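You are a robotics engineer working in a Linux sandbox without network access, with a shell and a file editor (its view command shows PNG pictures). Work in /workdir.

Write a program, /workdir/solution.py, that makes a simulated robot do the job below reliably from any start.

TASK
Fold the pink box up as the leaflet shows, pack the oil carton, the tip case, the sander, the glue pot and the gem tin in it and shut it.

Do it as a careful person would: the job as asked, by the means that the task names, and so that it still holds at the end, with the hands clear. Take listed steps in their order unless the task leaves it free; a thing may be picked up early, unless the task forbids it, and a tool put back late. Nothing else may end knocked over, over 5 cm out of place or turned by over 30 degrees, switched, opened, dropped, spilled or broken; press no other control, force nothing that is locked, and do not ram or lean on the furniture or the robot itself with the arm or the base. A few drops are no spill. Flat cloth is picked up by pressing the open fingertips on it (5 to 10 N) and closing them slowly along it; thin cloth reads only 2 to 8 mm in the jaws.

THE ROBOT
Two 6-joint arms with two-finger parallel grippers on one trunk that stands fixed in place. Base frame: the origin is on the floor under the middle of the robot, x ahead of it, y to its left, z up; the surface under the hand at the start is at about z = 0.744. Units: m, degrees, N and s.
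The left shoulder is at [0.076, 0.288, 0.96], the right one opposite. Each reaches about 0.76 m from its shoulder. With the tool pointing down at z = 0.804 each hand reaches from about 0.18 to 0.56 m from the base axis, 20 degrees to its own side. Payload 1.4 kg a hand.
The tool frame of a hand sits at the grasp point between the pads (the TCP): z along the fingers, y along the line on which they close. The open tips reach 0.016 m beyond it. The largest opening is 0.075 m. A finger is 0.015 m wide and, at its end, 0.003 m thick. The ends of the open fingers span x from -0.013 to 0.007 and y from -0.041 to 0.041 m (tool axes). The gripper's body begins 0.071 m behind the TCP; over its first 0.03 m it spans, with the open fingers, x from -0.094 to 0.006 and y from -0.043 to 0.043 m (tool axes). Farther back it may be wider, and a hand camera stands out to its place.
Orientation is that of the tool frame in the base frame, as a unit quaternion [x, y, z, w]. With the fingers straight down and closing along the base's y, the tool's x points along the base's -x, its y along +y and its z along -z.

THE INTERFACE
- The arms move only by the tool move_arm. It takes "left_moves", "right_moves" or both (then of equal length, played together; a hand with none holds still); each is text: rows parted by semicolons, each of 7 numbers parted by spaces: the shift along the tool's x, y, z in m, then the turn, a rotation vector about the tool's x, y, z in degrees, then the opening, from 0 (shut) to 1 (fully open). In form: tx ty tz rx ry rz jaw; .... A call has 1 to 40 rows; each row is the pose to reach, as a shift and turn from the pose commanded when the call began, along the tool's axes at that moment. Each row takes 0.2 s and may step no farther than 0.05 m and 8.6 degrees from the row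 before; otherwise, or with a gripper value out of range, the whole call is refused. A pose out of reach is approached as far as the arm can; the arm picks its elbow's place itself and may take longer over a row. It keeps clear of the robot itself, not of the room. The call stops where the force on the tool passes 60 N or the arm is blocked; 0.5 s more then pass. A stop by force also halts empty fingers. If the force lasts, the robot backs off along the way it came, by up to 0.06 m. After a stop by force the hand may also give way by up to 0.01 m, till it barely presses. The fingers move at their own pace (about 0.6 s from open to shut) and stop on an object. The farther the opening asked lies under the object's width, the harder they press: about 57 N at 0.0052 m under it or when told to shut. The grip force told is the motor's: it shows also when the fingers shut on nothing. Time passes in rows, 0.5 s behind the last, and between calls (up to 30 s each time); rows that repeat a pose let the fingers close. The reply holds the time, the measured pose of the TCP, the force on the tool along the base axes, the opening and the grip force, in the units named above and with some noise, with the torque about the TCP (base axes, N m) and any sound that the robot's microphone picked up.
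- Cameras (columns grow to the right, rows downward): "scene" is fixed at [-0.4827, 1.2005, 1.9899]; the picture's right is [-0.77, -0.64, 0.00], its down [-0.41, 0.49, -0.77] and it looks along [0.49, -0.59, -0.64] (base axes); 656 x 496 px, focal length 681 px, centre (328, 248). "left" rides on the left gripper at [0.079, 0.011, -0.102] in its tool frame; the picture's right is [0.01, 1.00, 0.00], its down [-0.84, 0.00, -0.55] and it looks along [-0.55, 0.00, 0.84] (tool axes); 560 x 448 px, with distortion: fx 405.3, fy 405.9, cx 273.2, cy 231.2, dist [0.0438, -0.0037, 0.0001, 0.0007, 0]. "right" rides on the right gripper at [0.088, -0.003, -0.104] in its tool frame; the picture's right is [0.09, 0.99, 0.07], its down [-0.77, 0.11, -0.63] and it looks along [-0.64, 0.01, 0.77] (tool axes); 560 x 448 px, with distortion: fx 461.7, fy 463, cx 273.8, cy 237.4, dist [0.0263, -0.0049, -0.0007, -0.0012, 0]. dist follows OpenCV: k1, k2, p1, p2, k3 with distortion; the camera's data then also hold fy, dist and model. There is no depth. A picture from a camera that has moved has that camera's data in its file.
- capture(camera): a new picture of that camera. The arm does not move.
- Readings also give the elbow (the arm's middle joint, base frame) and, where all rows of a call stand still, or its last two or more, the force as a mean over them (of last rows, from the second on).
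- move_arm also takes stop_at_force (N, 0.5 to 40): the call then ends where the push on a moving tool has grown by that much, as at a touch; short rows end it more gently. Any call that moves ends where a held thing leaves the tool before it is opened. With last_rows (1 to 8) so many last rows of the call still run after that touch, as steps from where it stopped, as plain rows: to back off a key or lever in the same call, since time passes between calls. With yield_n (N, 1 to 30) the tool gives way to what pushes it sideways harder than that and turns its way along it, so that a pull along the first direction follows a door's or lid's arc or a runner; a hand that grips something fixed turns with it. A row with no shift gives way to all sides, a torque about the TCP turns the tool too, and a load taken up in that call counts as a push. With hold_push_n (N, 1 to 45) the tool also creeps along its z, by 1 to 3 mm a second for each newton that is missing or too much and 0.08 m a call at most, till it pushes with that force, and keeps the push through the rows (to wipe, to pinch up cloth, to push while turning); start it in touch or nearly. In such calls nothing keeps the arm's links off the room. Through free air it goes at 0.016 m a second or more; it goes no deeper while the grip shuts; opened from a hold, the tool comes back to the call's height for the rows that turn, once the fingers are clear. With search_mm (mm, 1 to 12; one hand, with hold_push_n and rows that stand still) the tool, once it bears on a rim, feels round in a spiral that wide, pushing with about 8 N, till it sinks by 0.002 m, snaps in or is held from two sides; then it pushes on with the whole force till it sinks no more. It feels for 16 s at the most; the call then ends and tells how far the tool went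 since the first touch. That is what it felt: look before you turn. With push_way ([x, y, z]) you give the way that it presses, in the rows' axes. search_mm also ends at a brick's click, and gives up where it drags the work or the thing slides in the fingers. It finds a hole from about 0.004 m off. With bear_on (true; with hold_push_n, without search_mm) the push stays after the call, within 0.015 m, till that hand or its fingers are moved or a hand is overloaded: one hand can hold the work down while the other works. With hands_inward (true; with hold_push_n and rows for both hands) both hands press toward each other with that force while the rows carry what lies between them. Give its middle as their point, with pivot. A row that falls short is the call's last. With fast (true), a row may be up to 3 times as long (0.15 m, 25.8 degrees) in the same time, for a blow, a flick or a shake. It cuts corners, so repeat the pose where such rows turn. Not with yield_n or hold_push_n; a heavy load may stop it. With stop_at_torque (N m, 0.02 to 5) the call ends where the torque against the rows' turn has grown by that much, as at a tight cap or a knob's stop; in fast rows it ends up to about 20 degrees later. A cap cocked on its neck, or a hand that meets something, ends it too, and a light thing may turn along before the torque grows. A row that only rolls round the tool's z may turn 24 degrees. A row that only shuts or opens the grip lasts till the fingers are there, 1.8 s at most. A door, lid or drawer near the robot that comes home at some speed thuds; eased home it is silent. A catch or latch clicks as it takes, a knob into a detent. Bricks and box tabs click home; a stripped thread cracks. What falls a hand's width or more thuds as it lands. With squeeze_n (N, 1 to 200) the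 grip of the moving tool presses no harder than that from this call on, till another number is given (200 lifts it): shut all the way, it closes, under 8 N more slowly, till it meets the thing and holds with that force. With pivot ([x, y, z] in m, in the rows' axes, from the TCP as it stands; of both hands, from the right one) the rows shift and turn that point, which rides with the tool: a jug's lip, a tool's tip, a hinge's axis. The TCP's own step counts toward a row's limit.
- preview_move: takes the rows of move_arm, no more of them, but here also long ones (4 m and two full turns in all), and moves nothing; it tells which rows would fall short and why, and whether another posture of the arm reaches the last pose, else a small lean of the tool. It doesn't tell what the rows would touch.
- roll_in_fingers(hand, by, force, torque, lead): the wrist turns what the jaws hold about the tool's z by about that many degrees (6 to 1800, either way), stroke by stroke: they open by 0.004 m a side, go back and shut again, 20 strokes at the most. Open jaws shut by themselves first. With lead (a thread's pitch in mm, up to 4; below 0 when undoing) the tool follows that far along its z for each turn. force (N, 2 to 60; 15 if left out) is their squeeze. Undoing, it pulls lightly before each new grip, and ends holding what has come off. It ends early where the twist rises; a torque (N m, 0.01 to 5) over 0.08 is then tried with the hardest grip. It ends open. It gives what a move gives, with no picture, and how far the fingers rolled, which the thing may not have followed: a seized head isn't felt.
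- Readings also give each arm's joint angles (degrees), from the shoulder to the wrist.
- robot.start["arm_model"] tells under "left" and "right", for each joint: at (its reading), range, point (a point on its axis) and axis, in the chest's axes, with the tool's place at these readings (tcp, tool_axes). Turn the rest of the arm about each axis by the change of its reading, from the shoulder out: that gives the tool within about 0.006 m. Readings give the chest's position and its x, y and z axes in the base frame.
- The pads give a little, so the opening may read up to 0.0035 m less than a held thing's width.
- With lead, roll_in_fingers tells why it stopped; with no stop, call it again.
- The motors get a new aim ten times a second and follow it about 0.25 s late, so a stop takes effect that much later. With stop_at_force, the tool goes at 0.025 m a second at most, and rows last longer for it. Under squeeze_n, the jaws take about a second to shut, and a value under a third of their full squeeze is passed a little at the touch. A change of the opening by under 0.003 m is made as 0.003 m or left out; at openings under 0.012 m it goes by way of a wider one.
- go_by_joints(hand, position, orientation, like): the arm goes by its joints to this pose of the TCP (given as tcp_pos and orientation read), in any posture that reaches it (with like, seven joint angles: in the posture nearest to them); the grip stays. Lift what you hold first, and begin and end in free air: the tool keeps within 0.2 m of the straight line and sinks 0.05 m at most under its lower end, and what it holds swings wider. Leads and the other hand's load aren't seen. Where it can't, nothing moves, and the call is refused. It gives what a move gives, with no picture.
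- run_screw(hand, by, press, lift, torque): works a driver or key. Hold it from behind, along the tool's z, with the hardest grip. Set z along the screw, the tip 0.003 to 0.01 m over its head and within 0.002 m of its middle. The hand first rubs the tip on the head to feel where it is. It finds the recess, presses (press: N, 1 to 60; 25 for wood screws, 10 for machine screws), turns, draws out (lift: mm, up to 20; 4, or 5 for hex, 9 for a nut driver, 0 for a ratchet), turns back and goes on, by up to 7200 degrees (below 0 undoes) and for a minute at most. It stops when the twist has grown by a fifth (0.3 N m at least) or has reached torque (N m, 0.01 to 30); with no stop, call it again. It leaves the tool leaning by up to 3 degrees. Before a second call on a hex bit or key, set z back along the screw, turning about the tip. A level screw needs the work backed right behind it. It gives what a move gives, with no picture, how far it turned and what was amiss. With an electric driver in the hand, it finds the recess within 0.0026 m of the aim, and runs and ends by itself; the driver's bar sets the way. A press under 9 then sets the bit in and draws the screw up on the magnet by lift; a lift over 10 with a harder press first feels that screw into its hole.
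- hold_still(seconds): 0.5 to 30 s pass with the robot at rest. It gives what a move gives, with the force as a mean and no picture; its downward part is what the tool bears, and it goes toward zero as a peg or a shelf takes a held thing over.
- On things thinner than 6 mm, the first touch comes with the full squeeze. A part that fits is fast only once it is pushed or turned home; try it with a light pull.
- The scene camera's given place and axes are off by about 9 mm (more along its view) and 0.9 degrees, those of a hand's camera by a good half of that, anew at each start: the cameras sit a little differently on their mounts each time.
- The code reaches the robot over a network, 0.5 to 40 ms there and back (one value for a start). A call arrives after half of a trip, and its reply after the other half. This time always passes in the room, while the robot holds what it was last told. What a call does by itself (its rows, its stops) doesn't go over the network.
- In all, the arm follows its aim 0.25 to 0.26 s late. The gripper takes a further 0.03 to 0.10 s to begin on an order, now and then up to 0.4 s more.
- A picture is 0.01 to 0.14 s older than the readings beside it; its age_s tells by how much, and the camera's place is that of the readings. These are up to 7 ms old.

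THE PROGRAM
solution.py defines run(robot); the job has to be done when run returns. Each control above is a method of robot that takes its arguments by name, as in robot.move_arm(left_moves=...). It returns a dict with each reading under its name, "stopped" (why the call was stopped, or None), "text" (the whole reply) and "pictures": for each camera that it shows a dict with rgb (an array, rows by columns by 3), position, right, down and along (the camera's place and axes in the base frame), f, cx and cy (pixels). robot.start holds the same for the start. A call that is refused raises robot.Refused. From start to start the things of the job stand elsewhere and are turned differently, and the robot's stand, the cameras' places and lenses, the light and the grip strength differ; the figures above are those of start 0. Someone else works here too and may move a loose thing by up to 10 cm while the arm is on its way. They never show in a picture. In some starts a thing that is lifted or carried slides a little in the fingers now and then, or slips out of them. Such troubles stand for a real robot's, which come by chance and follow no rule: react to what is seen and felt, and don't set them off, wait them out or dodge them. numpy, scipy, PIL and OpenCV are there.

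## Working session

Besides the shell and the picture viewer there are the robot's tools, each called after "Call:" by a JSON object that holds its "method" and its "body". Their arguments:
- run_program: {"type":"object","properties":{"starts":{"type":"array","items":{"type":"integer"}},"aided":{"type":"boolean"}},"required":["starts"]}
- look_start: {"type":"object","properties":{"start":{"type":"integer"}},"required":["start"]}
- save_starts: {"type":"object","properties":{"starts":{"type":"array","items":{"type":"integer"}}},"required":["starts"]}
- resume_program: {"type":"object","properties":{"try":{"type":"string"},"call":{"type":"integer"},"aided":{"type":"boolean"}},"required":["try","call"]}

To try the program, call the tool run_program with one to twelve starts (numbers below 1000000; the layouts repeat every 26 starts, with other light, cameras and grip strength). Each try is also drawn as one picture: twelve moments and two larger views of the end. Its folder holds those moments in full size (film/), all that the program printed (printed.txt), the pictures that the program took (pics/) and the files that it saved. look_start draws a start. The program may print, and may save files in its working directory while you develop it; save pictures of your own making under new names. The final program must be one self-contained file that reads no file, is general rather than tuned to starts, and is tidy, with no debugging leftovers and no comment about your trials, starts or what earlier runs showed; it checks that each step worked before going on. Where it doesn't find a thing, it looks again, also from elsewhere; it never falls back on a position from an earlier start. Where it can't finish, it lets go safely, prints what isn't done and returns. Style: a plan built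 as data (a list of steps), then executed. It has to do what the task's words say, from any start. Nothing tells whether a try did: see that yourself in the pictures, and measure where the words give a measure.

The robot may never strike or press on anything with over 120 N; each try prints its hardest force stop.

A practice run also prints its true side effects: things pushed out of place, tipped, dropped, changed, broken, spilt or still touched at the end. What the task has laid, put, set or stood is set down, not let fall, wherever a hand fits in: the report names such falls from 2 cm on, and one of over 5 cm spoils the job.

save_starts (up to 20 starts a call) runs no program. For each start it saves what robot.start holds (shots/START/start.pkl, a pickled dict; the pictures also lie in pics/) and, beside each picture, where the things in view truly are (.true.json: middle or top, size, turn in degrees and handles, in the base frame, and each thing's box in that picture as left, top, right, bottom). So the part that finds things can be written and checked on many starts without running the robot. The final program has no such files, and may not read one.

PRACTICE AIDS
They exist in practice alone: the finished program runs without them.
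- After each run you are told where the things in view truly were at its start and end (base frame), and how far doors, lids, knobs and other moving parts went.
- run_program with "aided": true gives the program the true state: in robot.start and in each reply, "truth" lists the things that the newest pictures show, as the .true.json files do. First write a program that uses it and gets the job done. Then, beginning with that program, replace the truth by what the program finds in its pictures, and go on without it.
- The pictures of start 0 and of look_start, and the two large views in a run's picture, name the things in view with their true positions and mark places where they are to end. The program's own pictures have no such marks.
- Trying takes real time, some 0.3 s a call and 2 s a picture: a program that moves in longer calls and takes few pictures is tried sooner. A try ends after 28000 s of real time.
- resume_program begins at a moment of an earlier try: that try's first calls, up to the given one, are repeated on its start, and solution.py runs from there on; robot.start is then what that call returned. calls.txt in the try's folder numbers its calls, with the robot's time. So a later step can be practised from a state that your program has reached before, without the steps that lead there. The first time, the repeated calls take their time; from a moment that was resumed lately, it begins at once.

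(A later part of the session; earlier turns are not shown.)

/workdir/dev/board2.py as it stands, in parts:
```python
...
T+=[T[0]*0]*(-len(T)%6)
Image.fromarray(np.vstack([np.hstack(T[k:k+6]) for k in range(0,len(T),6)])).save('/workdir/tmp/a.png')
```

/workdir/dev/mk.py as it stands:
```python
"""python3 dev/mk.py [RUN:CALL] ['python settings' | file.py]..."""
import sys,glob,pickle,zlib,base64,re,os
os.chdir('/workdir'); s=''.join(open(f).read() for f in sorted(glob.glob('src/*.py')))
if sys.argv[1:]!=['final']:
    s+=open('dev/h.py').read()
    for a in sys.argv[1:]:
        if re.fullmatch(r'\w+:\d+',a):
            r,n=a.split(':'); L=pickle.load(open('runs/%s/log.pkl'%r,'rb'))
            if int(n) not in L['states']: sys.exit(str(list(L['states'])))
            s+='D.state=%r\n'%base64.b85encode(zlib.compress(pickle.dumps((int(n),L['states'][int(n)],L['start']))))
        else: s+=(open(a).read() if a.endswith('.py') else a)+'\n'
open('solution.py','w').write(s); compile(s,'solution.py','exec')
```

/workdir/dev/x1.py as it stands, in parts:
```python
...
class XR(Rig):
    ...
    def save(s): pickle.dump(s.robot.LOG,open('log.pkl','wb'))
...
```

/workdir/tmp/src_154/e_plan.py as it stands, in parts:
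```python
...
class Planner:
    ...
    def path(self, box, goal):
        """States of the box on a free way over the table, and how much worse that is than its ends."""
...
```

Call:
{"method": "run_program", "body": {"starts": [200,201,202,203,204,205,206,207,208,209]}}

```text
start 200: the program ran to its end; ended at 1406 s after 1047 calls; force stops 0; side effects: none; picture: runs/154_start200/film.png
truly, at the start (base frame, m): pink box middle [0.424, 0.253, 0.744], turned -100.0 degrees; oil carton middle [0.626, -0.046, 0.761], turned 86.0 degrees; pink box inside top [0.426, 0.253, 0.746], turned -100.0 degrees; tip case middle [0.578, -0.075, 0.76], turned -89.0 degrees; sander middle [0.507, -0.103, 0.761], turned -74.0 degrees; glue pot middle [0.402, -0.1, 0.761], turned -8.0 degrees; gem tin middle [0.463, -0.101, 0.761], turned -28.0 degrees; pink box right front ear middle [0.303, 0.152, 0.744], turned to -0.0 degrees (shut 90.0, open 0.0); pink box right side middle [0.404, 0.135, 0.744], turned to 0.0 degrees (shut 90.0, open 0.0); pink box front wall middle [0.325, 0.271, 0.744], turned to -0.0 degrees (shut 90.0, open 0.0); pink box wall top middle [0.298, 0.275, 0.744], turned to -0.0 degrees (shut 90.0, open 0.0); pink box inner wall middle [0.271, 0.28, 0.744], turned to -0.0 degrees (shut 90.0, open 0.0); pink box right back ear middle [0.502, 0.118, 0.744], turned to 0.0 degrees (shut 90.0, open 0.0); pink box back wall middle [0.523, 0.236, 0.744], turned to -0.0 degrees (shut 90.0, open 0.0); pink box left front ear middle [0.344, 0.39, 0.744], turned to -0.0 degrees (shut 90.0, open 0.0); pink box left side middle [0.445, 0.372, 0.744], turned to 0.0 degrees (shut 90.0, open 0.0)
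truly, at the end (base frame, m): pink box middle [0.376, 0.104, 0.744], turned -20.0 degrees; pink box inside top [0.377, 0.105, 0.746], turned -20.0 degrees; pink box wall top middle [0.351, 0.034, 0.792], turned to 90.6 degrees (shut 90.0, open 0.0); pink box lid middle [0.378, 0.11, 0.791], turned to 93.3 degrees (shut 90.0, open 0.0); pink box lid flap middle [0.354, 0.042, 0.771], turned to 86.3 degrees (shut 90.0, open 0.0); pink box left back ear middle [0.336, 0.196, 0.768], turned to 89.5 degrees (shut 90.0, open 0.0); pink box front wall middle [0.35, 0.031, 0.768], turned to 89.4 degrees (shut 90.0, open 0.0); pink box inner wall middle [0.353, 0.038, 0.769], turned to 88.5 degrees (shut 90.0, open 0.0); pink box back wall middle [0.402, 0.177, 0.768], turned to 87.4 degrees (shut 90.0, open 0.0); pink box left lid wing middle [0.291, 0.139, 0.773], turned to 90.3 degrees (shut 90.0, open 0.0); pink box left side middle [0.286, 0.136, 0.768], turned to 91.5 degrees (shut 90.0, open 0.0); pink box right lid wing middle [0.464, 0.077, 0.773], turned to 91.3 degrees (shut 90.0, open 0.0); pink box right side middle [0.467, 0.071, 0.768], turned to 90.0 degrees (shut 90.0, open 0.0); kit goods board middle [0.517, -0.09, 0.748], turned -81.0 degrees
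truly, parts that move: pink box right front ear turns from 90 (shut) to 0 (open) degrees: -0 at the start, -19 to 172 on the way, 89.6 at the end; pink box right side turns from 90 (shut) to 0 (open) degrees: 0 at the start, 0 to 143 on the way, 90 at the end; pink box front wall turns from 90 (shut) to 0 (open) degrees: -0 at the start, -6.7 to 90.5 on the way, 89.4 at the end; pink box wall top turns from 90 (shut) to 0 (open) degrees: -0 at the start, -0 to 97.8 on the way, 90.6 at the end; pink box inner wall turns from 90 (shut) to 0 (open) degrees: -0 at the start, -0 to 114.5 on the way, 88.5 at the end; pink box right back ear turns from 90 (shut) to 0 (open) degrees: 0 at the start, -19 to 172 on the way, 89.4 at the end; pink box back wall turns from 90 (shut) to 0 (open) degrees: -0 at the start, -1.1 to 91 on the way, 87.4 at the end; pink box left front ear turns from 90 (shut) to 0 (open) degrees: -0 at the start, -27.5 to 172 on the way, 89.6 at the end
oil carton: the tip case is not where it was
oil carton: a pose was out of reach
The box is folded, packed and shut.

start 201: the program ran to its end; ended at 1473 s after 1065 calls; force stops 0; side effects: none; picture: runs/154_start201/film.png
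truly, at the start (base frame, m): pink box middle [0.429, 0.233, 0.75], turned -97.0 degrees; oil carton middle [0.347, -0.2, 0.767], turned -154.0 degrees; pink box inside top [0.43, 0.233, 0.752], turned -97.0 degrees; tip case middle [0.357, -0.143, 0.765], turned -156.0 degrees; sander middle [0.335, -0.08, 0.767], turned -149.0 degrees; glue pot middle [0.322, 0.02, 0.765], turned -42.0 degrees; gem tin middle [0.31, -0.029, 0.766], turned -172.0 degrees; kit goods board middle [0.336, -0.085, 0.753], turned -172.0 degrees; pink box front wall middle [0.329, 0.246, 0.75], turned to -0.0 degrees (shut 90.0, open 0.0); pink box wall top middle [0.302, 0.249, 0.75], turned to -0.0 degrees (shut 90.0, open 0.0); pink box right front ear middle [0.312, 0.126, 0.75], turned to -0.0 degrees (shut 90.0, open 0.0); pink box inner wall middle [0.275, 0.253, 0.75], turned to 0.0 degrees (shut 90.0, open 0.0); pink box right side middle [0.413, 0.113, 0.75], turned to 0.0 degrees (shut 90.0, open 0.0); pink box left front ear middle [0.342, 0.365, 0.75], turned to -0.0 degrees (shut 90.0, open 0.0); pink box back wall middle [0.529, 0.22, 0.75], turned to -0.0 degrees (shut 90.0, open 0.0); pink box left side middle [0.444, 0.352, 0.75], turned to 0.0 degrees (shut 90.0, open 0.0)
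truly, at the end (base frame, m): pink box middle [0.333, 0.181, 0.75], turned -8.0 degrees; pink box wall top middle [0.322, 0.109, 0.798], turned to 89.5 degrees (shut 90.0, open 0.0); pink box lid middle [0.334, 0.188, 0.797], turned to 93.3 degrees (shut 90.0, open 0.0); pink box left front ear middle [0.256, 0.118, 0.774], turned to 89.6 degrees (shut 90.0, open 0.0); pink box lid flap middle [0.323, 0.117, 0.777], turned to 86.4 degrees (shut 90.0, open 0.0); pink box left lid wing middle [0.243, 0.198, 0.779], turned to 92.4 degrees (shut 90.0, open 0.0); pink box inner wall middle [0.323, 0.112, 0.775], turned to 89.7 degrees (shut 90.0, open 0.0); pink box front wall middle [0.322, 0.105, 0.775], turned to 89.4 degrees (shut 90.0, open 0.0); pink box left side middle [0.237, 0.195, 0.775], turned to 90.0 degrees (shut 90.0, open 0.0); pink box left back ear middle [0.274, 0.264, 0.774], turned to 89.4 degrees (shut 90.0, open 0.0); pink box back wall middle [0.343, 0.258, 0.775], turned to 87.4 degrees (shut 90.0, open 0.0); pink box right lid wing middle [0.424, 0.173, 0.779], turned to 92.2 degrees (shut 90.0, open 0.0); pink box right side middle [0.428, 0.168, 0.775], turned to 89.3 degrees (shut 90.0, open 0.0); kit goods board middle [0.348, -0.1, 0.753], turned -172.0 degrees
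truly, parts that move: pink box front wall turns from 90 (shut) to 0 (open) degrees: -0 at the start, -1 to 91.1 on the way, 89.4 at the end; pink box wall top turns from 90 (shut) to 0 (open) degrees: -0 at the start, -0 to 98.6 on the way, 89.5 at the end; pink box right front ear turns from 90 (shut) to 0 (open) degrees: -0 at the start, -16.2 to 172 on the way, 89.6 at the end; pink box inner wall turns from 90 (shut) to 0 (open) degrees: 0 at the start, 0 to 116.3 on the way, 89.7 at the end; pink box right side turns from 90 (shut) to 0 (open) degrees: 0 at the start, 0 to 141.9 on the way, 89.3 at the end; pink box left front ear turns from 90 (shut) to 0 (open) degrees: -0 at the start, -14.4 to 172 on the way, 89.6 at the end; pink box back wall turns from 90 (shut) to 0 (open) degrees: -0 at the start, -0.9 to 90.6 on the way, 87.4 at the end; pink box left side turns from 90 (shut) to 0 (open) degrees: 0 at the start, 0 to 141.4 on the way, 90 at the end
The box is folded, packed and shut.

start 202: the program ran to its end; ended at 1323 s after 959 calls; force stops 0; side effects: none; picture: runs/154_start202/film.png
truly, at the start (base frame, m): pink box middle [0.435, 0.09, 0.737], turned -7.0 degrees; oil carton middle [0.505, -0.335, 0.754], turned 31.0 degrees; pink box inside top [0.435, 0.092, 0.739], turned -7.0 degrees; tip case middle [0.46, -0.302, 0.753], turned -134.0 degrees; sander middle [0.438, -0.253, 0.755], turned -125.0 degrees; glue pot middle [0.372, -0.139, 0.754], turned 21.0 degrees; gem tin middle [0.363, -0.2, 0.754], turned 162.0 degrees; kit goods board middle [0.429, -0.256, 0.741], turned -146.0 degrees; pink box left front ear middle [0.303, 0.003, 0.737], turned to -0.0 degrees (shut 90.0, open 0.0); pink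 box left side middle [0.315, 0.105, 0.737], turned to 0.0 degrees (shut 90.0, open 0.0); pink box left back ear middle [0.327, 0.204, 0.737], turned to 0.0 degrees (shut 90.0, open 0.0); pink box front wall middle [0.423, -0.01, 0.737], turned to -0.0 degrees (shut 90.0, open 0.0); pink box wall top middle [0.42, -0.037, 0.737], turned to -0.0 degrees (shut 90.0, open 0.0); pink box inner wall middle [0.417, -0.064, 0.737], turned to -0.0 degrees (shut 90.0, open 0.0); pink box back wall middle [0.447, 0.19, 0.737], turned to -0.0 degrees (shut 90.0, open 0.0); pink box left lid wing middle [0.349, 0.301, 0.737], turned to 0.0 degrees (shut 90.0, open 0.0)
truly, at the end (base frame, m): pink box middle [0.365, 0.101, 0.737], turned -20.0 degrees; pink box wall top middle [0.341, 0.032, 0.786], turned to 85.6 degrees (shut 90.0, open 0.0); pink box left back ear middle [0.325, 0.194, 0.761], turned to 89.5 degrees (shut 90.0, open 0.0); pink box lid middle [0.368, 0.108, 0.785], turned to 92.9 degrees (shut 90.0, open 0.0); pink box lid flap middle [0.343, 0.04, 0.765], turned to 86.8 degrees (shut 90.0, open 0.0); pink box inner wall middle [0.342, 0.036, 0.762], turned to 93.5 degrees (shut 90.0, open 0.0); pink box front wall middle [0.339, 0.029, 0.761], turned to 89.4 degrees (shut 90.0, open 0.0); pink box left lid wing middle [0.282, 0.136, 0.767], turned to 94.3 degrees (shut 90.0, open 0.0); pink box back wall middle [0.392, 0.174, 0.761], turned to 87.4 degrees (shut 90.0, open 0.0); pink box left side middle [0.275, 0.134, 0.761], turned to 90.4 degrees (shut 90.0, open 0.0); pink box right lid wing middle [0.45, 0.075, 0.767], turned to 100.2 degrees (shut 90.0, open 0.0); pink box right side middle [0.456, 0.069, 0.761], turned to 90.5 degrees (shut 90.0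, open 0.0); kit goods board middle [0.429, -0.258, 0.741], turned -146.0 degrees
truly, parts that move: pink box left front ear turns from 90 (shut) to 0 (open) degrees: -0 at the start, -24.9 to 172 on the way, 89.6 at the end; pink box left side turns from 90 (shut) to 0 (open) degrees: 0 at the start, 0 to 145.1 on the way, 90.4 at the end; pink box left back ear turns from 90 (shut) to 0 (open) degrees: 0 at the start, -24.9 to 172 on the way, 89.5 at the end; pink box front wall turns from 90 (shut) to 0 (open) degrees: -0 at the start, -0.6 to 90.8 on the way, 89.4 at the end; pink box wall top turns from 90 (shut) to 0 (open) degrees: -0 at the start, -0 to 98.8 on the way, 85.6 at the end; pink box inner wall turns from 90 (shut) to 0 (open) degrees: -0 at the start, -0 to 119.9 on the way, 93.5 at the end; pink box back wall turns from 90 (shut) to 0 (open) degrees: -0 at the start, -0.9 to 90.6 on the way, 87.4 at the end; pink box left lid wing turns from 90 (shut) to 0 (open) degrees: 0 at the start, 0 to 172 on the way, 94.3 at the end
The box is folded, packed and shut.

start 203: the program ran to its end; ended at 1367 s after 960 calls; force stops 0; side effects: none; picture: runs/154_start203/film.png
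truly, at the start (base frame, m): pink box middle [0.35, 0.134, 0.748], turned -102.0 degrees; oil carton middle [0.406, -0.096, 0.764], turned -7.0 degrees; pink box inside top [0.352, 0.133, 0.749], turned -102.0 degrees; tip case middle [0.407, -0.158, 0.764], turned -146.0 degrees; sander middle [0.387, -0.217, 0.765], turned -27.0 degrees; glue pot middle [0.408, -0.293, 0.764], turned 178.0 degrees; gem tin middle [0.348, -0.339, 0.764], turned 11.0 degrees; pink box right front ear middle [0.225, 0.037, 0.748], turned to -0.0 degrees (shut 90.0, open 0.0); pink box right side middle [0.326, 0.016, 0.748], turned to 0.0 degrees (shut 90.0, open 0.0); pink box front wall middle [0.251, 0.154, 0.748], turned to -0.0 degrees (shut 90.0, open 0.0); pink box wall top middle [0.225, 0.16, 0.748], turned to -0.0 degrees (shut 90.0, open 0.0); kit goods board middle [0.399, -0.213, 0.751], turned -8.0 degrees; pink box inner wall middle [0.198, 0.165, 0.748], turned to -0.0 degrees (shut 90.0, open 0.0); pink box right back ear middle [0.424, -0.005, 0.748], turned to 0.0 degrees (shut 90.0, open 0.0); pink box back wall middle [0.449, 0.113, 0.748], turned to -0.0 degrees (shut 90.0, open 0.0); pink box left front ear middle [0.274, 0.273, 0.748], turned to -0.0 degrees (shut 90.0, open 0.0)
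truly, at the end (base frame, m): pink box middle [0.351, 0.092, 0.748], turned -20.0 degrees; pink box wall top middle [0.326, 0.023, 0.796], turned to 87.2 degrees (shut 90.0, open 0.0); pink box lid middle [0.353, 0.099, 0.799], turned to 90.6 degrees (shut 90.0, open 0.0); pink box lid flap middle [0.328, 0.031, 0.782], turned to 88.6 degrees (shut 90.0, open 0.0); pink box inner wall middle [0.327, 0.027, 0.773], turned to 92.0 degrees (shut 90.0, open 0.0); pink box front wall middle [0.324, 0.02, 0.772], turned to 89.4 degrees (shut 90.0, open 0.0); pink box left back ear middle [0.31, 0.185, 0.772], turned to 89.4 degrees (shut 90.0, open 0.0); pink box left front ear middle [0.262, 0.046, 0.772], turned to 89.6 degrees (shut 90.0, open 0.0); pink box left lid wing middle [0.266, 0.127, 0.781], turned to 92.8 degrees (shut 90.0, open 0.0); pink box back wall middle [0.377, 0.165, 0.772], turned to 87.2 degrees (shut 90.0, open 0.0); pink box left side middle [0.26, 0.125, 0.772], turned to 89.6 degrees (shut 90.0, open 0.0); pink box right lid wing middle [0.436, 0.065, 0.781], turned to 96.7 degrees (shut 90.0, open 0.0); pink box right side middle [0.441, 0.059, 0.772], turned to 90.1 degrees (shut 90.0, open 0.0); kit goods board middle [0.401, -0.213, 0.751], turned -7.0 degrees
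truly, parts that move: pink box right front ear turns from 90 (shut) to 0 (open) degrees: -0 at the start, -26 to 172 on the way, 89.6 at the end; pink box right side turns from 90 (shut) to 0 (open) degrees: 0 at the start, 0 to 145.5 on the way, 90.1 at the end; pink box front wall turns from 90 (shut) to 0 (open) degrees: -0 at the start, -0.9 to 91.3 on the way, 89.4 at the end; pink box wall top turns from 90 (shut) to 0 (open) degrees: -0 at the start, -0 to 98 on the way, 87.2 at the end; pink box inner wall turns from 90 (shut) to 0 (open) degrees: -0 at the start, -0 to 117.7 on the way, 92 at the end; pink box right back ear turns from 90 (shut) to 0 (open) degrees: 0 at the start, -26 to 172 on the way, 89.4 at the end; pink box back wall turns from 90 (shut) to 0 (open) degrees: -0 at the start, -1.1 to 90.7 on the way, 87.2 at the end; pink box left front ear turns from 90 (shut) to 0 (open) degrees: -0 at the start, -23.6 to 172 on the way, 89.6 at the end
oil carton: the oil carton is not to be seen from close by
glue pot: the fingers missed the glue pot
The box is folded, packed and shut.

start 204: the program ran to its end; ended at 1493 s after 1136 calls; force stops 0; side effects: none; picture: runs/154_start204/film.png
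truly, at the start (base frame, m): pink box middle [0.478, 0.217, 0.734], turned -90.0 degrees; oil carton middle [0.571, -0.018, 0.75], turned 103.0 degrees; pink box inside top [0.48, 0.217, 0.735], turned -90.0 degrees; tip case middle [0.633, -0.009, 0.749], turned -90.0 degrees; sander middle [0.498, -0.004, 0.75], turned -69.0 degrees; glue pot middle [0.382, 0.021, 0.75], turned 91.0 degrees; gem tin middle [0.436, -0.002, 0.749], turned -61.0 degrees; pink box front wall middle [0.377, 0.217, 0.734], turned to -0.0 degrees (shut 90.0, open 0.0); pink box wall top middle [0.35, 0.216, 0.734], turned to -0.0 degrees (shut 90.0, open 0.0); pink box inner wall middle [0.323, 0.216, 0.734], turned to 0.0 degrees (shut 90.0, open 0.0); pink box left front ear middle [0.375, 0.337, 0.734], turned to -0.0 degrees (shut 90.0, open 0.0); pink box left side middle [0.478, 0.337, 0.734], turned to 0.0 degrees (shut 90.0, open 0.0); pink box right front ear middle [0.376, 0.096, 0.734], turned to -0.0 degrees (shut 90.0, open 0.0); pink box right side middle [0.478, 0.096, 0.734], turned to 0.0 degrees (shut 90.0, open 0.0); pink box back wall middle [0.579, 0.217, 0.734], turned to -0.0 degrees (shut 90.0, open 0.0); pink box left back ear middle [0.578, 0.337, 0.734], turned to 0.0 degrees (shut 90.0, open 0.0)
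truly, at the end (base frame, m): pink box middle [0.372, 0.17, 0.734], turned -10.0 degrees; pink box inside top [0.372, 0.172, 0.735], turned -10.0 degrees; pink box wall top middle [0.359, 0.098, 0.782], turned to 90.1 degrees (shut 90.0, open 0.0); pink box left front ear middle [0.293, 0.109, 0.758], turned to 89.6 degrees (shut 90.0, open 0.0); pink box left back ear middle [0.316, 0.254, 0.758], turned to 89.4 degrees (shut 90.0, open 0.0); pink box lid middle [0.373, 0.177, 0.778], turned to 95.1 degrees (shut 90.0, open 0.0); pink box inner wall middle [0.36, 0.101, 0.758], turned to 89.1 degrees (shut 90.0, open 0.0); pink box front wall middle [0.359, 0.094, 0.758], turned to 89.4 degrees (shut 90.0, open 0.0); pink box lid flap middle [0.361, 0.106, 0.755], turned to 84.6 degrees (shut 90.0, open 0.0); pink box left lid wing middle [0.283, 0.19, 0.76], turned to 93.6 degrees (shut 90.0, open 0.0); pink box left side middle [0.277, 0.186, 0.758], turned to 89.7 degrees (shut 90.0, open 0.0); pink box back wall middle [0.385, 0.247, 0.758], turned to 87.6 degrees (shut 90.0, open 0.0); pink box right lid wing middle [0.463, 0.159, 0.76], turned to 91.9 degrees (shut 90.0, open 0.0); pink box right side middle [0.467, 0.154, 0.758], turned to 89.7 degrees (shut 90.0, open 0.0); kit goods board middle [0.516, 0.0, 0.737], turned -88.0 degrees
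truly, parts that move: pink box front wall turns from 90 (shut) to 0 (open) degrees: -0 at the start, -0.9 to 91.3 on the way, 89.4 at the end; pink box wall top turns from 90 (shut) to 0 (open) degrees: -0 at the start, -0 to 98 on the way, 90.1 at the end; pink box inner wall turns from 90 (shut) to 0 (open) degrees: 0 at the start, 0 to 108.4 on the way, 89.1 at the end; pink box left front ear turns from 90 (shut) to 0 (open) degrees: -0 at the start, -25.2 to 172 on the way, 89.6 at the end; pink box left side turns from 90 (shut) to 0 (open) degrees: 0 at the start, 0 to 145.2 on the way, 89.7 at the end; pink box right front ear turns from 90 (shut) to 0 (open) degrees: -0 at the start, -23.7 to 172 on the way, 89.6 at the end; pink box right side turns from 90 (shut) to 0 (open) degrees: 0 at the start, 0 to 144.7 on the way, 89.7 at the end; pink box back wall turns from 90 (shut) to 0 (open) degrees: -0 at the start, -1.2 to 90.7 on the way, 87.6 at the end
left side and right side: the hands find no room
oil carton: the glue pot is not where it was
oil carton: the glue pot is not to be seen from close by
The box is folded, packed and shut.

start 205: the program ran to its end; ended at 1637 s after 1230 calls; force stops 0; side effects: none; picture: runs/154_start205/film.png
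truly, at the start (base frame, m): pink box middle [0.378, 0.195, 0.743], turned -90.0 degrees; oil carton middle [0.448, -0.096, 0.76], turned -19.0 degrees; pink box inside top [0.38, 0.195, 0.745], turned -90.0 degrees; tip case middle [0.476, -0.049, 0.759], turned 174.0 degrees; sander middle [0.483, 0.014, 0.76], turned 16.0 degrees; glue pot middle [0.426, -0.236, 0.759], turned 151.0 degrees; gem tin middle [0.474, -0.175, 0.76], turned -121.0 degrees; pink box front wall middle [0.278, 0.194, 0.743], turned to -0.0 degrees (shut 90.0, open 0.0); pink box right front ear middle [0.277, 0.073, 0.743], turned to -0.0 degrees (shut 90.0, open 0.0); pink box wall top middle [0.25, 0.194, 0.743], turned to -0.0 degrees (shut 90.0, open 0.0); pink box right side middle [0.379, 0.074, 0.743], turned to 0.0 degrees (shut 90.0, open 0.0); pink box inner wall middle [0.223, 0.193, 0.743], turned to -0.0 degrees (shut 90.0, open 0.0); kit goods board middle [0.469, -0.105, 0.746], turned -1.0 degrees; pink box left front ear middle [0.275, 0.314, 0.743], turned to -0.0 degrees (shut 90.0, open 0.0); pink box back wall middle [0.479, 0.195, 0.743], turned to -0.0 degrees (shut 90.0, open 0.0); pink box right back ear middle [0.48, 0.075, 0.743], turned to 0.0 degrees (shut 90.0, open 0.0)
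truly, at the end (base frame, m): pink box middle [0.407, 0.141, 0.743], turned -8.0 degrees; oil carton middle [0.455, 0.164, 0.753], turned 171.0 degrees; pink box inside top [0.408, 0.143, 0.745], turned -8.0 degrees; tip case middle [0.382, 0.177, 0.753], turned -9.0 degrees; sander middle [0.378, 0.122, 0.754], turned 172.0 degrees; glue pot middle [0.434, 0.117, 0.753], turned 43.0 degrees; gem tin middle [0.476, 0.109, 0.754], turned 130.0 degrees; pink box wall top middle [0.397, 0.068, 0.792], turned to 83.5 degrees (shut 90.0, open 0.0); pink box left lid wing middle [0.344, 0.342, 0.788], turned to 93.6 degrees (shut 90.0, open 0.0); pink box inner wall middle [0.398, 0.072, 0.768], turned to 95.6 degrees (shut 90.0, open 0.0); pink box left side middle [0.312, 0.154, 0.767], turned to 91.1 degrees (shut 90.0, open 0.0); pink box front wall middle [0.397, 0.065, 0.767], turned to 89.4 degrees (shut 90.0, open 0.0); pink box lid flap middle [0.444, 0.398, 0.81], turned to 77.6 degrees (shut 90.0, open 0.0); pink box left back ear middle [0.349, 0.222, 0.767], turned to 91.4 degrees (shut 90.0, open 0.0); pink box right side middle [0.503, 0.127, 0.767], turned to 90.2 degrees (shut 90.0, open 0.0); pink box lid middle [0.434, 0.332, 0.77], turned to 9.7 degrees (shut 90.0, open 0.0)
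truly, parts that move: pink box front wall turns from 90 (shut) to 0 (open) degrees: -0 at the start, -0 to 91.4 on the way, 89.4 at the end; pink box right front ear turns from 90 (shut) to 0 (open) degrees: -0 at the start, -27.9 to 172 on the way, 89.6 at the end; pink box wall top turns from 90 (shut) to 0 (open) degrees: -0 at the start, -0 to 96.6 on the way, 83.5 at the end; pink box right side turns from 90 (shut) to 0 (open) degrees: 0 at the start, 0 to 146.6 on the way, 90.2 at the end; pink box inner wall turns from 90 (shut) to 0 (open) degrees: -0 at the start, -0 to 115.1 on the way, 95.6 at the end; pink box left front ear turns from 90 (shut) to 0 (open) degrees: -0 at the start, -17.7 to 172 on the way, 89.6 at the end; pink box back wall turns from 90 (shut) to 0 (open) degrees: -0 at the start, -1 to 66.9 on the way, 7 at the end; pink box right back ear turns from 90 (shut) to 0 (open) degrees: 0 at the start, -27.9 to 172 on the way, 91.2 at the end
blank: board or leaflet not in sight
oil carton: the oil carton is not to be seen from close by
lid: the hands find no room
lid: the hands find no room
lid: the hands find no room
lid: the hands find no room
lid: the hands find no room
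lid: the hands find no room
Not done: shut the lid

start 206: the program ran to its end; ended at 1276 s after 879 calls; force stops 0; side effects: none; picture: runs/154_start206/film.png
truly, at the start (base frame, m): pink box middle [0.48, 0.114, 0.736], turned -12.0 degrees; oil carton middle [0.548, -0.192, 0.754], turned -83.0 degrees; pink box inside top [0.48, 0.116, 0.738], turned -12.0 degrees; tip case middle [0.491, -0.188, 0.753], turned -94.0 degrees; sander middle [0.412, -0.202, 0.753], turned 72.0 degrees; glue pot middle [0.654, -0.244, 0.753], turned -99.0 degrees; gem tin middle [0.6, -0.213, 0.752], turned 163.0 degrees; pink box left front ear middle [0.34, 0.04, 0.736], turned to -0.0 degrees (shut 90.0, open 0.0); pink box left side middle [0.362, 0.14, 0.736], turned to 0.0 degrees (shut 90.0, open 0.0); pink box front wall middle [0.458, 0.015, 0.736], turned to -0.0 degrees (shut 90.0, open 0.0); pink box left back ear middle [0.384, 0.238, 0.736], turned to 0.0 degrees (shut 90.0, open 0.0); pink box wall top middle [0.452, -0.011, 0.736], turned to -0.0 degrees (shut 90.0, open 0.0); pink box inner wall middle [0.447, -0.038, 0.736], turned to -0.0 degrees (shut 90.0, open 0.0); pink box back wall middle [0.502, 0.212, 0.736], turned to -0.0 degrees (shut 90.0, open 0.0); pink box left lid wing middle [0.415, 0.332, 0.736], turned to 0.0 degrees (shut 90.0, open 0.0); kit goods board middle [0.535, -0.205, 0.74], turned 81.0 degrees
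truly, at the end (base frame, m): pink box middle [0.41, 0.085, 0.736], turned -21.0 degrees; pink box wall top middle [0.385, 0.016, 0.785], turned to 88.6 degrees (shut 90.0, open 0.0); pink box lid middle [0.413, 0.092, 0.786], turned to 91.5 degrees (shut 90.0, open 0.0); pink box left back ear middle [0.371, 0.178, 0.76], turned to 89.4 degrees (shut 90.0, open 0.0); pink box lid flap middle [0.387, 0.024, 0.768], turned to 87.9 degrees (shut 90.0, open 0.0); pink box inner wall middle [0.386, 0.02, 0.761], turned to 90.5 degrees (shut 90.0, open 0.0); pink box front wall middle [0.383, 0.013, 0.761], turned to 89.4 degrees (shut 90.0, open 0.0); pink box left lid wing middle [0.326, 0.121, 0.768], turned to 92.7 degrees (shut 90.0, open 0.0); pink box left side middle [0.32, 0.119, 0.761], turned to 90.5 degrees (shut 90.0, open 0.0); pink box back wall middle [0.438, 0.158, 0.761], turned to 87.3 degrees (shut 90.0, open 0.0); pink box right lid wing middle [0.497, 0.056, 0.768], turned to 91.7 degrees (shut 90.0, open 0.0); pink box right side middle [0.501, 0.051, 0.761], turned to 89.9 degrees (shut 90.0, open 0.0); kit goods board middle [0.534, -0.197, 0.74], turned 83.0 degrees
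truly, parts that move: pink box left front ear turns from 90 (shut) to 0 (open) degrees: -0 at the start, -20.9 to 172 on the way, 89.6 at the end; pink box left side turns from 90 (shut) to 0 (open) degrees: 0 at the start, 0 to 143.6 on the way, 90.5 at the end; pink box front wall turns from 90 (shut) to 0 (open) degrees: -0 at the start, -0.8 to 91.3 on the way, 89.4 at the end; pink box left back ear turns from 90 (shut) to 0 (open) degrees: 0 at the start, -20.8 to 172 on the way, 89.4 at the end; pink box wall top turns from 90 (shut) to 0 (open) degrees: -0 at the start, -0.1 to 99 on the way, 88.6 at the end; pink box inner wall turns from 90 (shut) to 0 (open) degrees: -0 at the start, -0 to 121.5 on the way, 90.5 at the end; pink box back wall turns from 90 (shut) to 0 (open) degrees: -0 at the start, -1 to 90.7 on the way, 87.3 at the end; pink box left lid wing turns from 90 (shut) to 0 (open) degrees: 0 at the start, 0 to 172 on the way, 92.7 at the end
The box is folded, packed and shut.

start 207: the program ran to its end; ended at 1228 s after 841 calls; force stops 0; side effects: none; picture: runs/154_start207/film.png
truly, at the start (base frame, m): pink box middle [0.384, 0.107, 0.751], turned -110.0 degrees; oil carton middle [0.499, -0.302, 0.768], turned -154.0 degrees; pink box inside top [0.386, 0.107, 0.753], turned -110.0 degrees; tip case middle [0.487, -0.241, 0.766], turned -162.0 degrees; sander middle [0.462, -0.17, 0.767], turned -160.0 degrees; glue pot middle [0.554, -0.331, 0.768], turned 168.0 degrees; gem tin middle [0.534, -0.384, 0.767], turned 85.0 degrees; pink box right front ear middle [0.247, 0.028, 0.751], turned to -0.0 degrees (shut 90.0, open 0.0); pink box right side middle [0.344, -0.006, 0.751], turned to 0.0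 degrees (shut 90.0, open 0.0); pink box front wall middle [0.289, 0.141, 0.751], turned to -0.0 degrees (shut 90.0, open 0.0); pink box wall top middle [0.263, 0.15, 0.751], turned to -0.0 degrees (shut 90.0, open 0.0); pink box inner wall middle [0.238, 0.159, 0.751], turned to -0.0 degrees (shut 90.0, open 0.0); pink box right back ear middle [0.438, -0.04, 0.751], turned to 0.0 degrees (shut 90.0, open 0.0); pink box back wall middle [0.479, 0.073, 0.751], turned to -0.0 degrees (shut 90.0, open 0.0); pink box left front ear middle [0.328, 0.255, 0.751], turned to -0.0 degrees (shut 90.0, open 0.0); pink box left side middle [0.425, 0.221, 0.751], turned to 0.0 degrees (shut 90.0, open 0.0)
truly, at the end (base frame, m): pink box middle [0.372, 0.103, 0.751], turned -21.0 degrees; pink box inside top [0.373, 0.104, 0.753], turned -21.0 degrees; pink box wall top middle [0.346, 0.034, 0.799], turned to 86.4 degrees (shut 90.0, open 0.0); pink box left back ear middle [0.334, 0.196, 0.775], turned to 89.4 degrees (shut 90.0, open 0.0); pink box lid middle [0.375, 0.109, 0.798], turned to 93.5 degrees (shut 90.0, open 0.0); pink box lid flap middle [0.349, 0.042, 0.777], turned to 86.2 degrees (shut 90.0, open 0.0); pink box inner wall middle [0.347, 0.038, 0.776], turned to 92.7 degrees (shut 90.0, open 0.0); pink box front wall middle [0.345, 0.031, 0.775], turned to 89.4 degrees (shut 90.0, open 0.0); pink box left lid wing middle [0.289, 0.139, 0.78], turned to 93.9 degrees (shut 90.0, open 0.0); pink box back wall middle [0.4, 0.175, 0.775], turned to 87.5 degrees (shut 90.0, open 0.0); pink box left side middle [0.282, 0.137, 0.775], turned to 90.1 degrees (shut 90.0, open 0.0); pink box right lid wing middle [0.458, 0.074, 0.78], turned to 94.7 degrees (shut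 90.0, open 0.0); pink box right side middle [0.462, 0.068, 0.775], turned to 90.2 degrees (shut 90.0, open 0.0); kit goods board middle [0.502, -0.281, 0.754], turned 24.0 degrees; leaflet middle [0.711, 0.4, 0.882], turned -98.0 degrees
truly, parts that move: pink box right front ear turns from 90 (shut) to 0 (open) degrees: -0 at the start, -18.2 to 172 on the way, 89.6 at the end; pink box right side turns from 90 (shut) to 0 (open) degrees: 0 at the start, 0 to 142.6 on the way, 90.2 at the end; pink box front wall turns from 90 (shut) to 0 (open) degrees: -0 at the start, -0.7 to 91 on the way, 89.4 at the end; pink box wall top turns from 90 (shut) to 0 (open) degrees: -0 at the start, -0 to 98.3 on the way, 86.4 at the end; pink box inner wall turns from 90 (shut) to 0 (open) degrees: -0 at the start, -0 to 117.7 on the way, 92.7 at the end; pink box right back ear turns from 90 (shut) to 0 (open) degrees: 0 at the start, -18.2 to 172 on the way, 89.4 at the end; pink box back wall turns from 90 (shut) to 0 (open) degrees: -0 at the start, -1.3 to 90.6 on the way, 87.5 at the end; pink box left front ear turns from 90 (shut) to 0 (open) degrees: -0 at the start, -18.7 to 172 on the way, 89.6 at the end
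The box is folded, packed and shut.

start 208: the program ran to its end; ended at 1303 s after 910 calls; force stops 0; side effects: none; picture: runs/154_start208/film.png
truly, at the start (base frame, m): pink box middle [0.391, 0.14, 0.746], turned -95.0 degrees; oil carton middle [0.503, -0.237, 0.761], turned 67.0 degrees; pink box inside top [0.393, 0.14, 0.747], turned -95.0 degrees; tip case middle [0.432, -0.192, 0.761], turned -121.0 degrees; sander middle [0.386, -0.177, 0.762], turned -115.0 degrees; glue pot middle [0.342, -0.166, 0.762], turned -162.0 degrees; gem tin middle [0.307, -0.115, 0.762], turned 36.0 degrees; kit goods board middle [0.39, -0.184, 0.748], turned -111.0 degrees; pink box right front ear middle [0.278, 0.03, 0.746], turned to -0.0 degrees (shut 90.0, open 0.0); pink box front wall middle [0.291, 0.15, 0.746], turned to -0.0 degrees (shut 90.0, open 0.0); pink box right side middle [0.38, 0.02, 0.746], turned to 0.0 degrees (shut 90.0, open 0.0); pink box wall top middle [0.264, 0.153, 0.746], turned to -0.0 degrees (shut 90.0, open 0.0); pink box inner wall middle [0.237, 0.155, 0.746], turned to 0.0 degrees (shut 90.0, open 0.0); pink box right back ear middle [0.48, 0.011, 0.746], turned to 0.0 degrees (shut 90.0, open 0.0); pink box back wall middle [0.492, 0.131, 0.746], turned to -0.0 degrees (shut 90.0, open 0.0); pink box left front ear middle [0.301, 0.27, 0.746], turned to -0.0 degrees (shut 90.0, open 0.0)
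truly, at the end (base frame, m): pink box middle [0.367, 0.1, 0.746], turned -20.0 degrees; pink box wall top middle [0.342, 0.03, 0.794], turned to 89.3 degrees (shut 90.0, open 0.0); pink box lid flap middle [0.345, 0.038, 0.772], turned to 86.2 degrees (shut 90.0, open 0.0); pink box front wall middle [0.341, 0.027, 0.77], turned to 89.4 degrees (shut 90.0, open 0.0); pink box inner wall middle [0.343, 0.034, 0.77], turned to 89.9 degrees (shut 90.0, open 0.0); pink box lid middle [0.369, 0.106, 0.792], turned to 93.5 degrees (shut 90.0, open 0.0); pink box left lid wing middle [0.283, 0.134, 0.774], turned to 95.5 degrees (shut 90.0, open 0.0); pink box left side middle [0.276, 0.132, 0.77], turned to 90.0 degrees (shut 90.0, open 0.0); pink box left back ear middle [0.326, 0.192, 0.77], turned to 89.4 degrees (shut 90.0, open 0.0); pink box right lid wing middle [0.454, 0.073, 0.774], turned to 92.9 degrees (shut 90.0, open 0.0); pink box back wall middle [0.393, 0.173, 0.77], turned to 87.5 degrees (shut 90.0, open 0.0); pink box right side middle [0.458, 0.067, 0.77], turned to 90.2 degrees (shut 90.0, open 0.0); kit goods board middle [0.386, -0.183, 0.748], turned -111.0 degrees; leaflet middle [0.569, 0.525, 0.877], turned -87.0 degrees
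truly, parts that move: pink box right front ear turns from 90 (shut) to 0 (open) degrees: -0 at the start, -21.8 to 172 on the way, 89.6 at the end; pink box front wall turns from 90 (shut) to 0 (open) degrees: -0 at the start, -3.6 to 90.6 on the way, 89.4 at the end; pink box right side turns from 90 (shut) to 0 (open) degrees: 0 at the start, 0 to 144 on the way, 90.2 at the end; pink box wall top turns from 90 (shut) to 0 (open) degrees: -0 at the start, -0 to 98.5 on the way, 89.3 at the end; pink box inner wall turns from 90 (shut) to 0 (open) degrees: 0 at the start, 0 to 120.7 on the way, 89.9 at the end; pink box right back ear turns from 90 (shut) to 0 (open) degrees: 0 at the start, -21.8 to 172 on the way, 89.4 at the end; pink box back wall turns from 90 (shut) to 0 (open) degrees: -0 at the start, -0.8 to 90.6 on the way, 87.5 at the end; pink box left front ear turns from 90 (shut) to 0 (open) degrees: -0 at the start, -22.6 to 172 on the way, 89.6 at the end
flap: stopped in row 7 (left hand): the arm was blocked (arm near the other arm); the commanded pose is now the measured one
The box is folded, packed and shut.

start 209: the program ran to its end; ended at 1342 s after 933 calls; force stops 0; side effects: none; picture: runs/154_start209/film.png
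truly, at the start (base frame, m): pink box middle [0.333, 0.212, 0.737], turned -83.0 degrees; oil carton middle [0.372, -0.28, 0.754], turned 167.0 degrees; pink box inside top [0.335, 0.212, 0.738], turned -83.0 degrees; tip case middle [0.372, -0.196, 0.753], turned 22.0 degrees; sander middle [0.341, -0.145, 0.754], turned 166.0 degrees; glue pot middle [0.308, -0.063, 0.753], turned 83.0 degrees; gem tin middle [0.335, -0.012, 0.753], turned -73.0 degrees; pink box right front ear middle [0.246, 0.079, 0.737], turned to -0.0 degrees (shut 90.0, open 0.0); pink box right side middle [0.348, 0.092, 0.737], turned to 0.0 degrees (shut 90.0, open 0.0); pink box front wall middle [0.233, 0.199, 0.737], turned to -0.0 degrees (shut 90.0, open 0.0); pink box wall top middle [0.206, 0.196, 0.737], turned to -0.0 degrees (shut 90.0, open 0.0); pink box inner wall middle [0.179, 0.192, 0.737], turned to 0.0 degrees (shut 90.0, open 0.0); kit goods board middle [0.342, -0.15, 0.74], turned -167.0 degrees; pink box right back ear middle [0.447, 0.104, 0.737], turned to 0.0 degrees (shut 90.0, open 0.0); pink box back wall middle [0.433, 0.224, 0.737], turned to -0.0 degrees (shut 90.0, open 0.0); pink box left front ear middle [0.216, 0.318, 0.737], turned to -0.0 degrees (shut 90.0, open 0.0)
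truly, at the end (base frame, m): pink box middle [0.381, 0.121, 0.737], turned -20.0 degrees; pink box wall top middle [0.357, 0.052, 0.785], turned to 88.6 degrees (shut 90.0, open 0.0); pink box lid middle [0.384, 0.128, 0.786], turned to 91.6 degrees (shut 90.0, open 0.0); pink box left back ear middle [0.341, 0.214, 0.761], turned to 89.4 degrees (shut 90.0, open 0.0); pink box lid flap middle [0.359, 0.06, 0.768], turned to 87.9 degrees (shut 90.0, open 0.0); pink box inner wall middle [0.358, 0.056, 0.761], turned to 90.5 degrees (shut 90.0, open 0.0); pink box left lid wing middle [0.298, 0.155, 0.768], turned to 96.3 degrees (shut 90.0, open 0.0); pink box front wall middle [0.355, 0.049, 0.761], turned to 89.4 degrees (shut 90.0, open 0.0); pink box left front ear middle [0.293, 0.075, 0.761], turned to 89.6 degrees (shut 90.0, open 0.0); pink box left side middle [0.29, 0.154, 0.761], turned to 90.1 degrees (shut 90.0, open 0.0); pink box back wall middle [0.407, 0.195, 0.761], turned to 87.3 degrees (shut 90.0, open 0.0); pink box right lid wing middle [0.468, 0.094, 0.768], turned to 93.2 degrees (shut 90.0, open 0.0); pink box right side middle [0.472, 0.089, 0.761], turned to 90.0 degrees (shut 90.0, open 0.0); kit goods board middle [0.342, -0.15, 0.74], turned -167.0 degrees; leaflet middle [0.539, 0.586, 0.868], turned -91.0 degrees
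truly, parts that move: pink box right front ear turns from 90 (shut) to 0 (open) degrees: -0 at the start, -20.3 to 172 on the way, 89.6 at the end; pink box right side turns from 90 (shut) to 0 (open) degrees: 0 at the start, 0 to 143.4 on the way, 90 at the end; pink box front wall turns from 90 (shut) to 0 (open) degrees: -0 at the start, -1.3 to 91.2 on the way, 89.4 at the end; pink box wall top turns from 90 (shut) to 0 (open) degrees: -0 at the start, -0 to 97.4 on the way, 88.6 at the end; pink box inner wall turns from 90 (shut) to 0 (open) degrees: 0 at the start, 0 to 115.3 on the way, 90.5 at the end; pink box right back ear turns from 90 (shut) to 0 (open) degrees: 0 at the start, -20.3 to 172 on the way, 89.4 at the end; pink box back wall turns from 90 (shut) to 0 (open) degrees: -0 at the start, -0.9 to 90.5 on the way, 87.3 at the end; pink box left front ear turns from 90 (shut) to 0 (open) degrees: -0 at the start, -18.5 to 172 on the way, 89.6 at the end
The box is folded, packed and shut.
```

```bash
cd /workdir; ls runs/154_start205/pics | wc -l; ls runs/154_start205/pics | grep scene | tail -50 | tr '\n' ' ' | sed 's/_scene.png//g'; tail -1 runs/154_start205/calls.txt; cat > dev/sc.py <<'E'
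"""python3 dev/sc.py RUN_START first last step [cols] : montage of scene pictures (negative indices ok)"""
import sys,glob,os,numpy as np,cv2
from PIL import Image
fs=sorted(glob.glob('/workdir/runs/%s/pics/*_scene.png'%sys.argv[1]),key=lambda f:int(os.path.basename(f).split('_')[0]))
a,b,s=map(int,sys.argv[2:5]); cols=int(sys.argv[5]) if len(sys.argv)>5 else 6; T=[]
for f in fs[a:b or None:s]:
    im=cv2.resize(np.array(Image.open(f).convert('RGB'))[90:390,130:470],None,fx=.62,fy=.62,interpolation=cv2.INTER_AREA); cv2.putText(im,os.path.basename(f).split('_')[0],(2,14),0,.5,(255,0,0),2); T.append(im)
T+=[T[0]*0]*(-len(T)%cols)
Image.fromarray(np.vstack([np.hstack(T[k:k+cols]) for k in range(0,len(T),cols)])).save('/workdir/tmp/a.png')
E
python3 dev/sc.py 154_start205 -54 -6 2
```

```text
676
745_scene.json 745 754_scene.json 754 765_scene.json 765 787_scene.json 787 796_scene.json 796 807_scene.json 807 814_scene.json 814 825_scene.json 825 831_scene.json 831 837_scene.json 837 843_scene.json 843 849_scene.json 849 857_scene.json 857 867_scene.json 867 873_scene.json 873 879_scene.json 879 896_scene.json 896 913_scene.json 913 921_scene.json 921 938_scene.json 938 944_scene.json 944 961_scene.json 961 967_scene.json 967 973_scene.json 973 991_scene.json 991 1230 1636.5 s go_by_joints
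```

View /workdir/tmp/a.png

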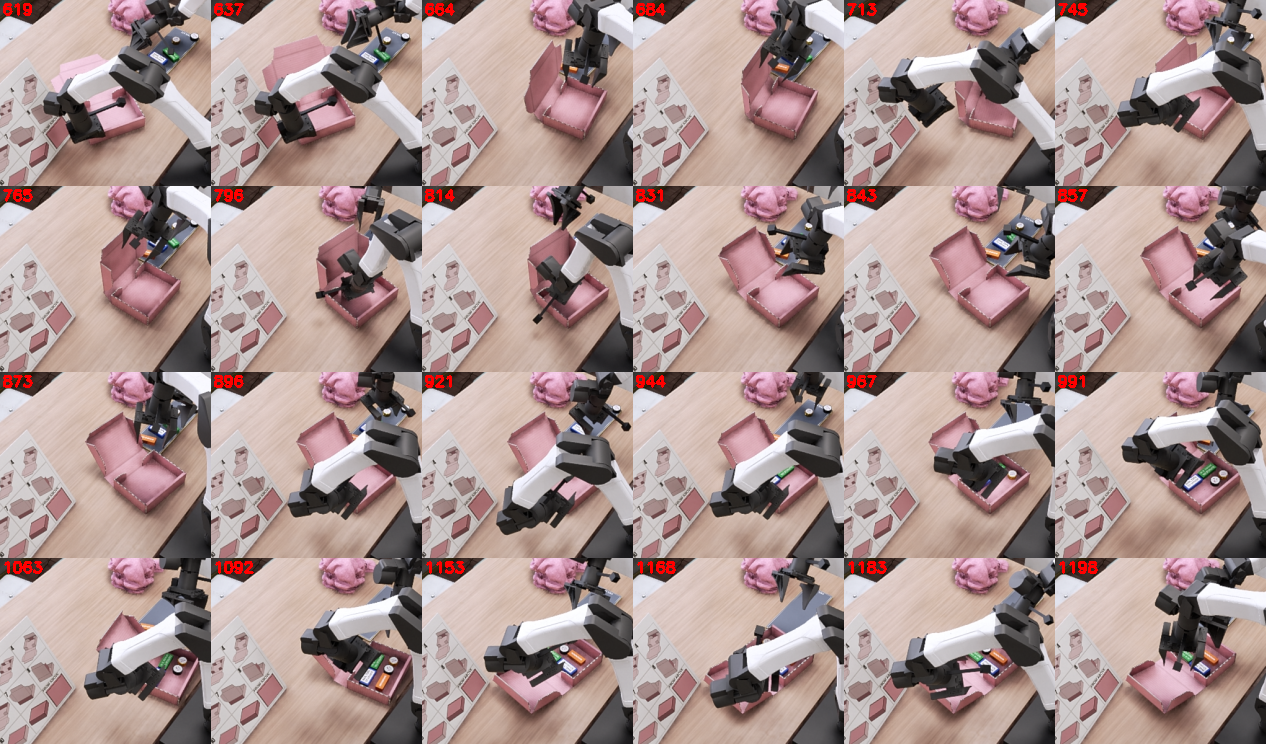

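```bash
cd /workdir; cat tmp/p6.py | head -20; for r in 136_start75 136_start74; do python3 dev/mk.py $r:1 '' 2>&1 | cut -c150-260; grep -c . runs/$r/calls.txt; tail -3 runs/$r/log.txt | grep '== end'; done
```

```text
exec(open('/workdir/dev/dry.py').read().split("if __name__")[0])
def mk(which):
    def draft(box,hand):
        wall,lid,flap=(box.angles[n] for n in BACK+('flap',))
        boxes=[box]*3+[box.folded({"back wall":a,"flap":flap-b}) for a,b in ((40,10),(62,20),(84,30),(42,0),(42,0),(42,0))]
        return boxes,[gripping(hand,boxes,tab_grip("flap"),[0.6]*2+[0]*5+[0.4]*2),clamping(OTHER[hand],boxes,front_grip(OTHER[hand]) if which==0 else side_grip(OTHER[hand],(0,15,-15,-30)),12)]
    return draft
def one(a):
    run,st=a
    P=pickle.load(open('/workdir/runs/%s/log.pkl'%run,'rb')); j=world(int(run[9:])%26)
    setstate(j,[e for e in P['log'] if e['step']==st][0]['state']); j.planner.shunned=[]; o=[]
    for ang in ((20,35),(8,14)):
        b0=j.box.folded(dict(zip(BACK,ang)))
        for b in [b0]+[next(j.planner.stations(b0,w)) for w in ((0.37,0.11,70),(0.45,0.15,30),(0.4,0.1,0),(0.42,0.15,-30))]:
            o.append('(%s,%.0f) '%(S(b.origin[:2],100),b.turn)+'/'.join(','.join('%.1f'%j.choose(*mk(w)(b,h))[0] for h in HANDS) for w in (0,1)).replace('inf','-'))
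        o.append('\n   ')
    print(run,*o,flush=True)
import multiprocessing as mp; mp.Pool(2).map(one,[('136_start75','lid'),('136_start74','tip case'),('136_start61','lid'),('136_start71','lid'),('136_start68','lid'),('136_start52','lid')],1)
, 704, 750, 776, 811, 836, 862, 885, 910, 935, 963, 969, 984, 999, 1014, 1029, 1044, 1059, 1065]
1065
== end #1065 t1484 cpu227
, 788, 806, 849, 883, 975, 1083, 1184, 1214, 1310, 1352, 1382, 1418, 1454, 1490, 1520, 1554, 1590, 1626, 1660, 
2174
== end #2174 t2091 cpu442
```

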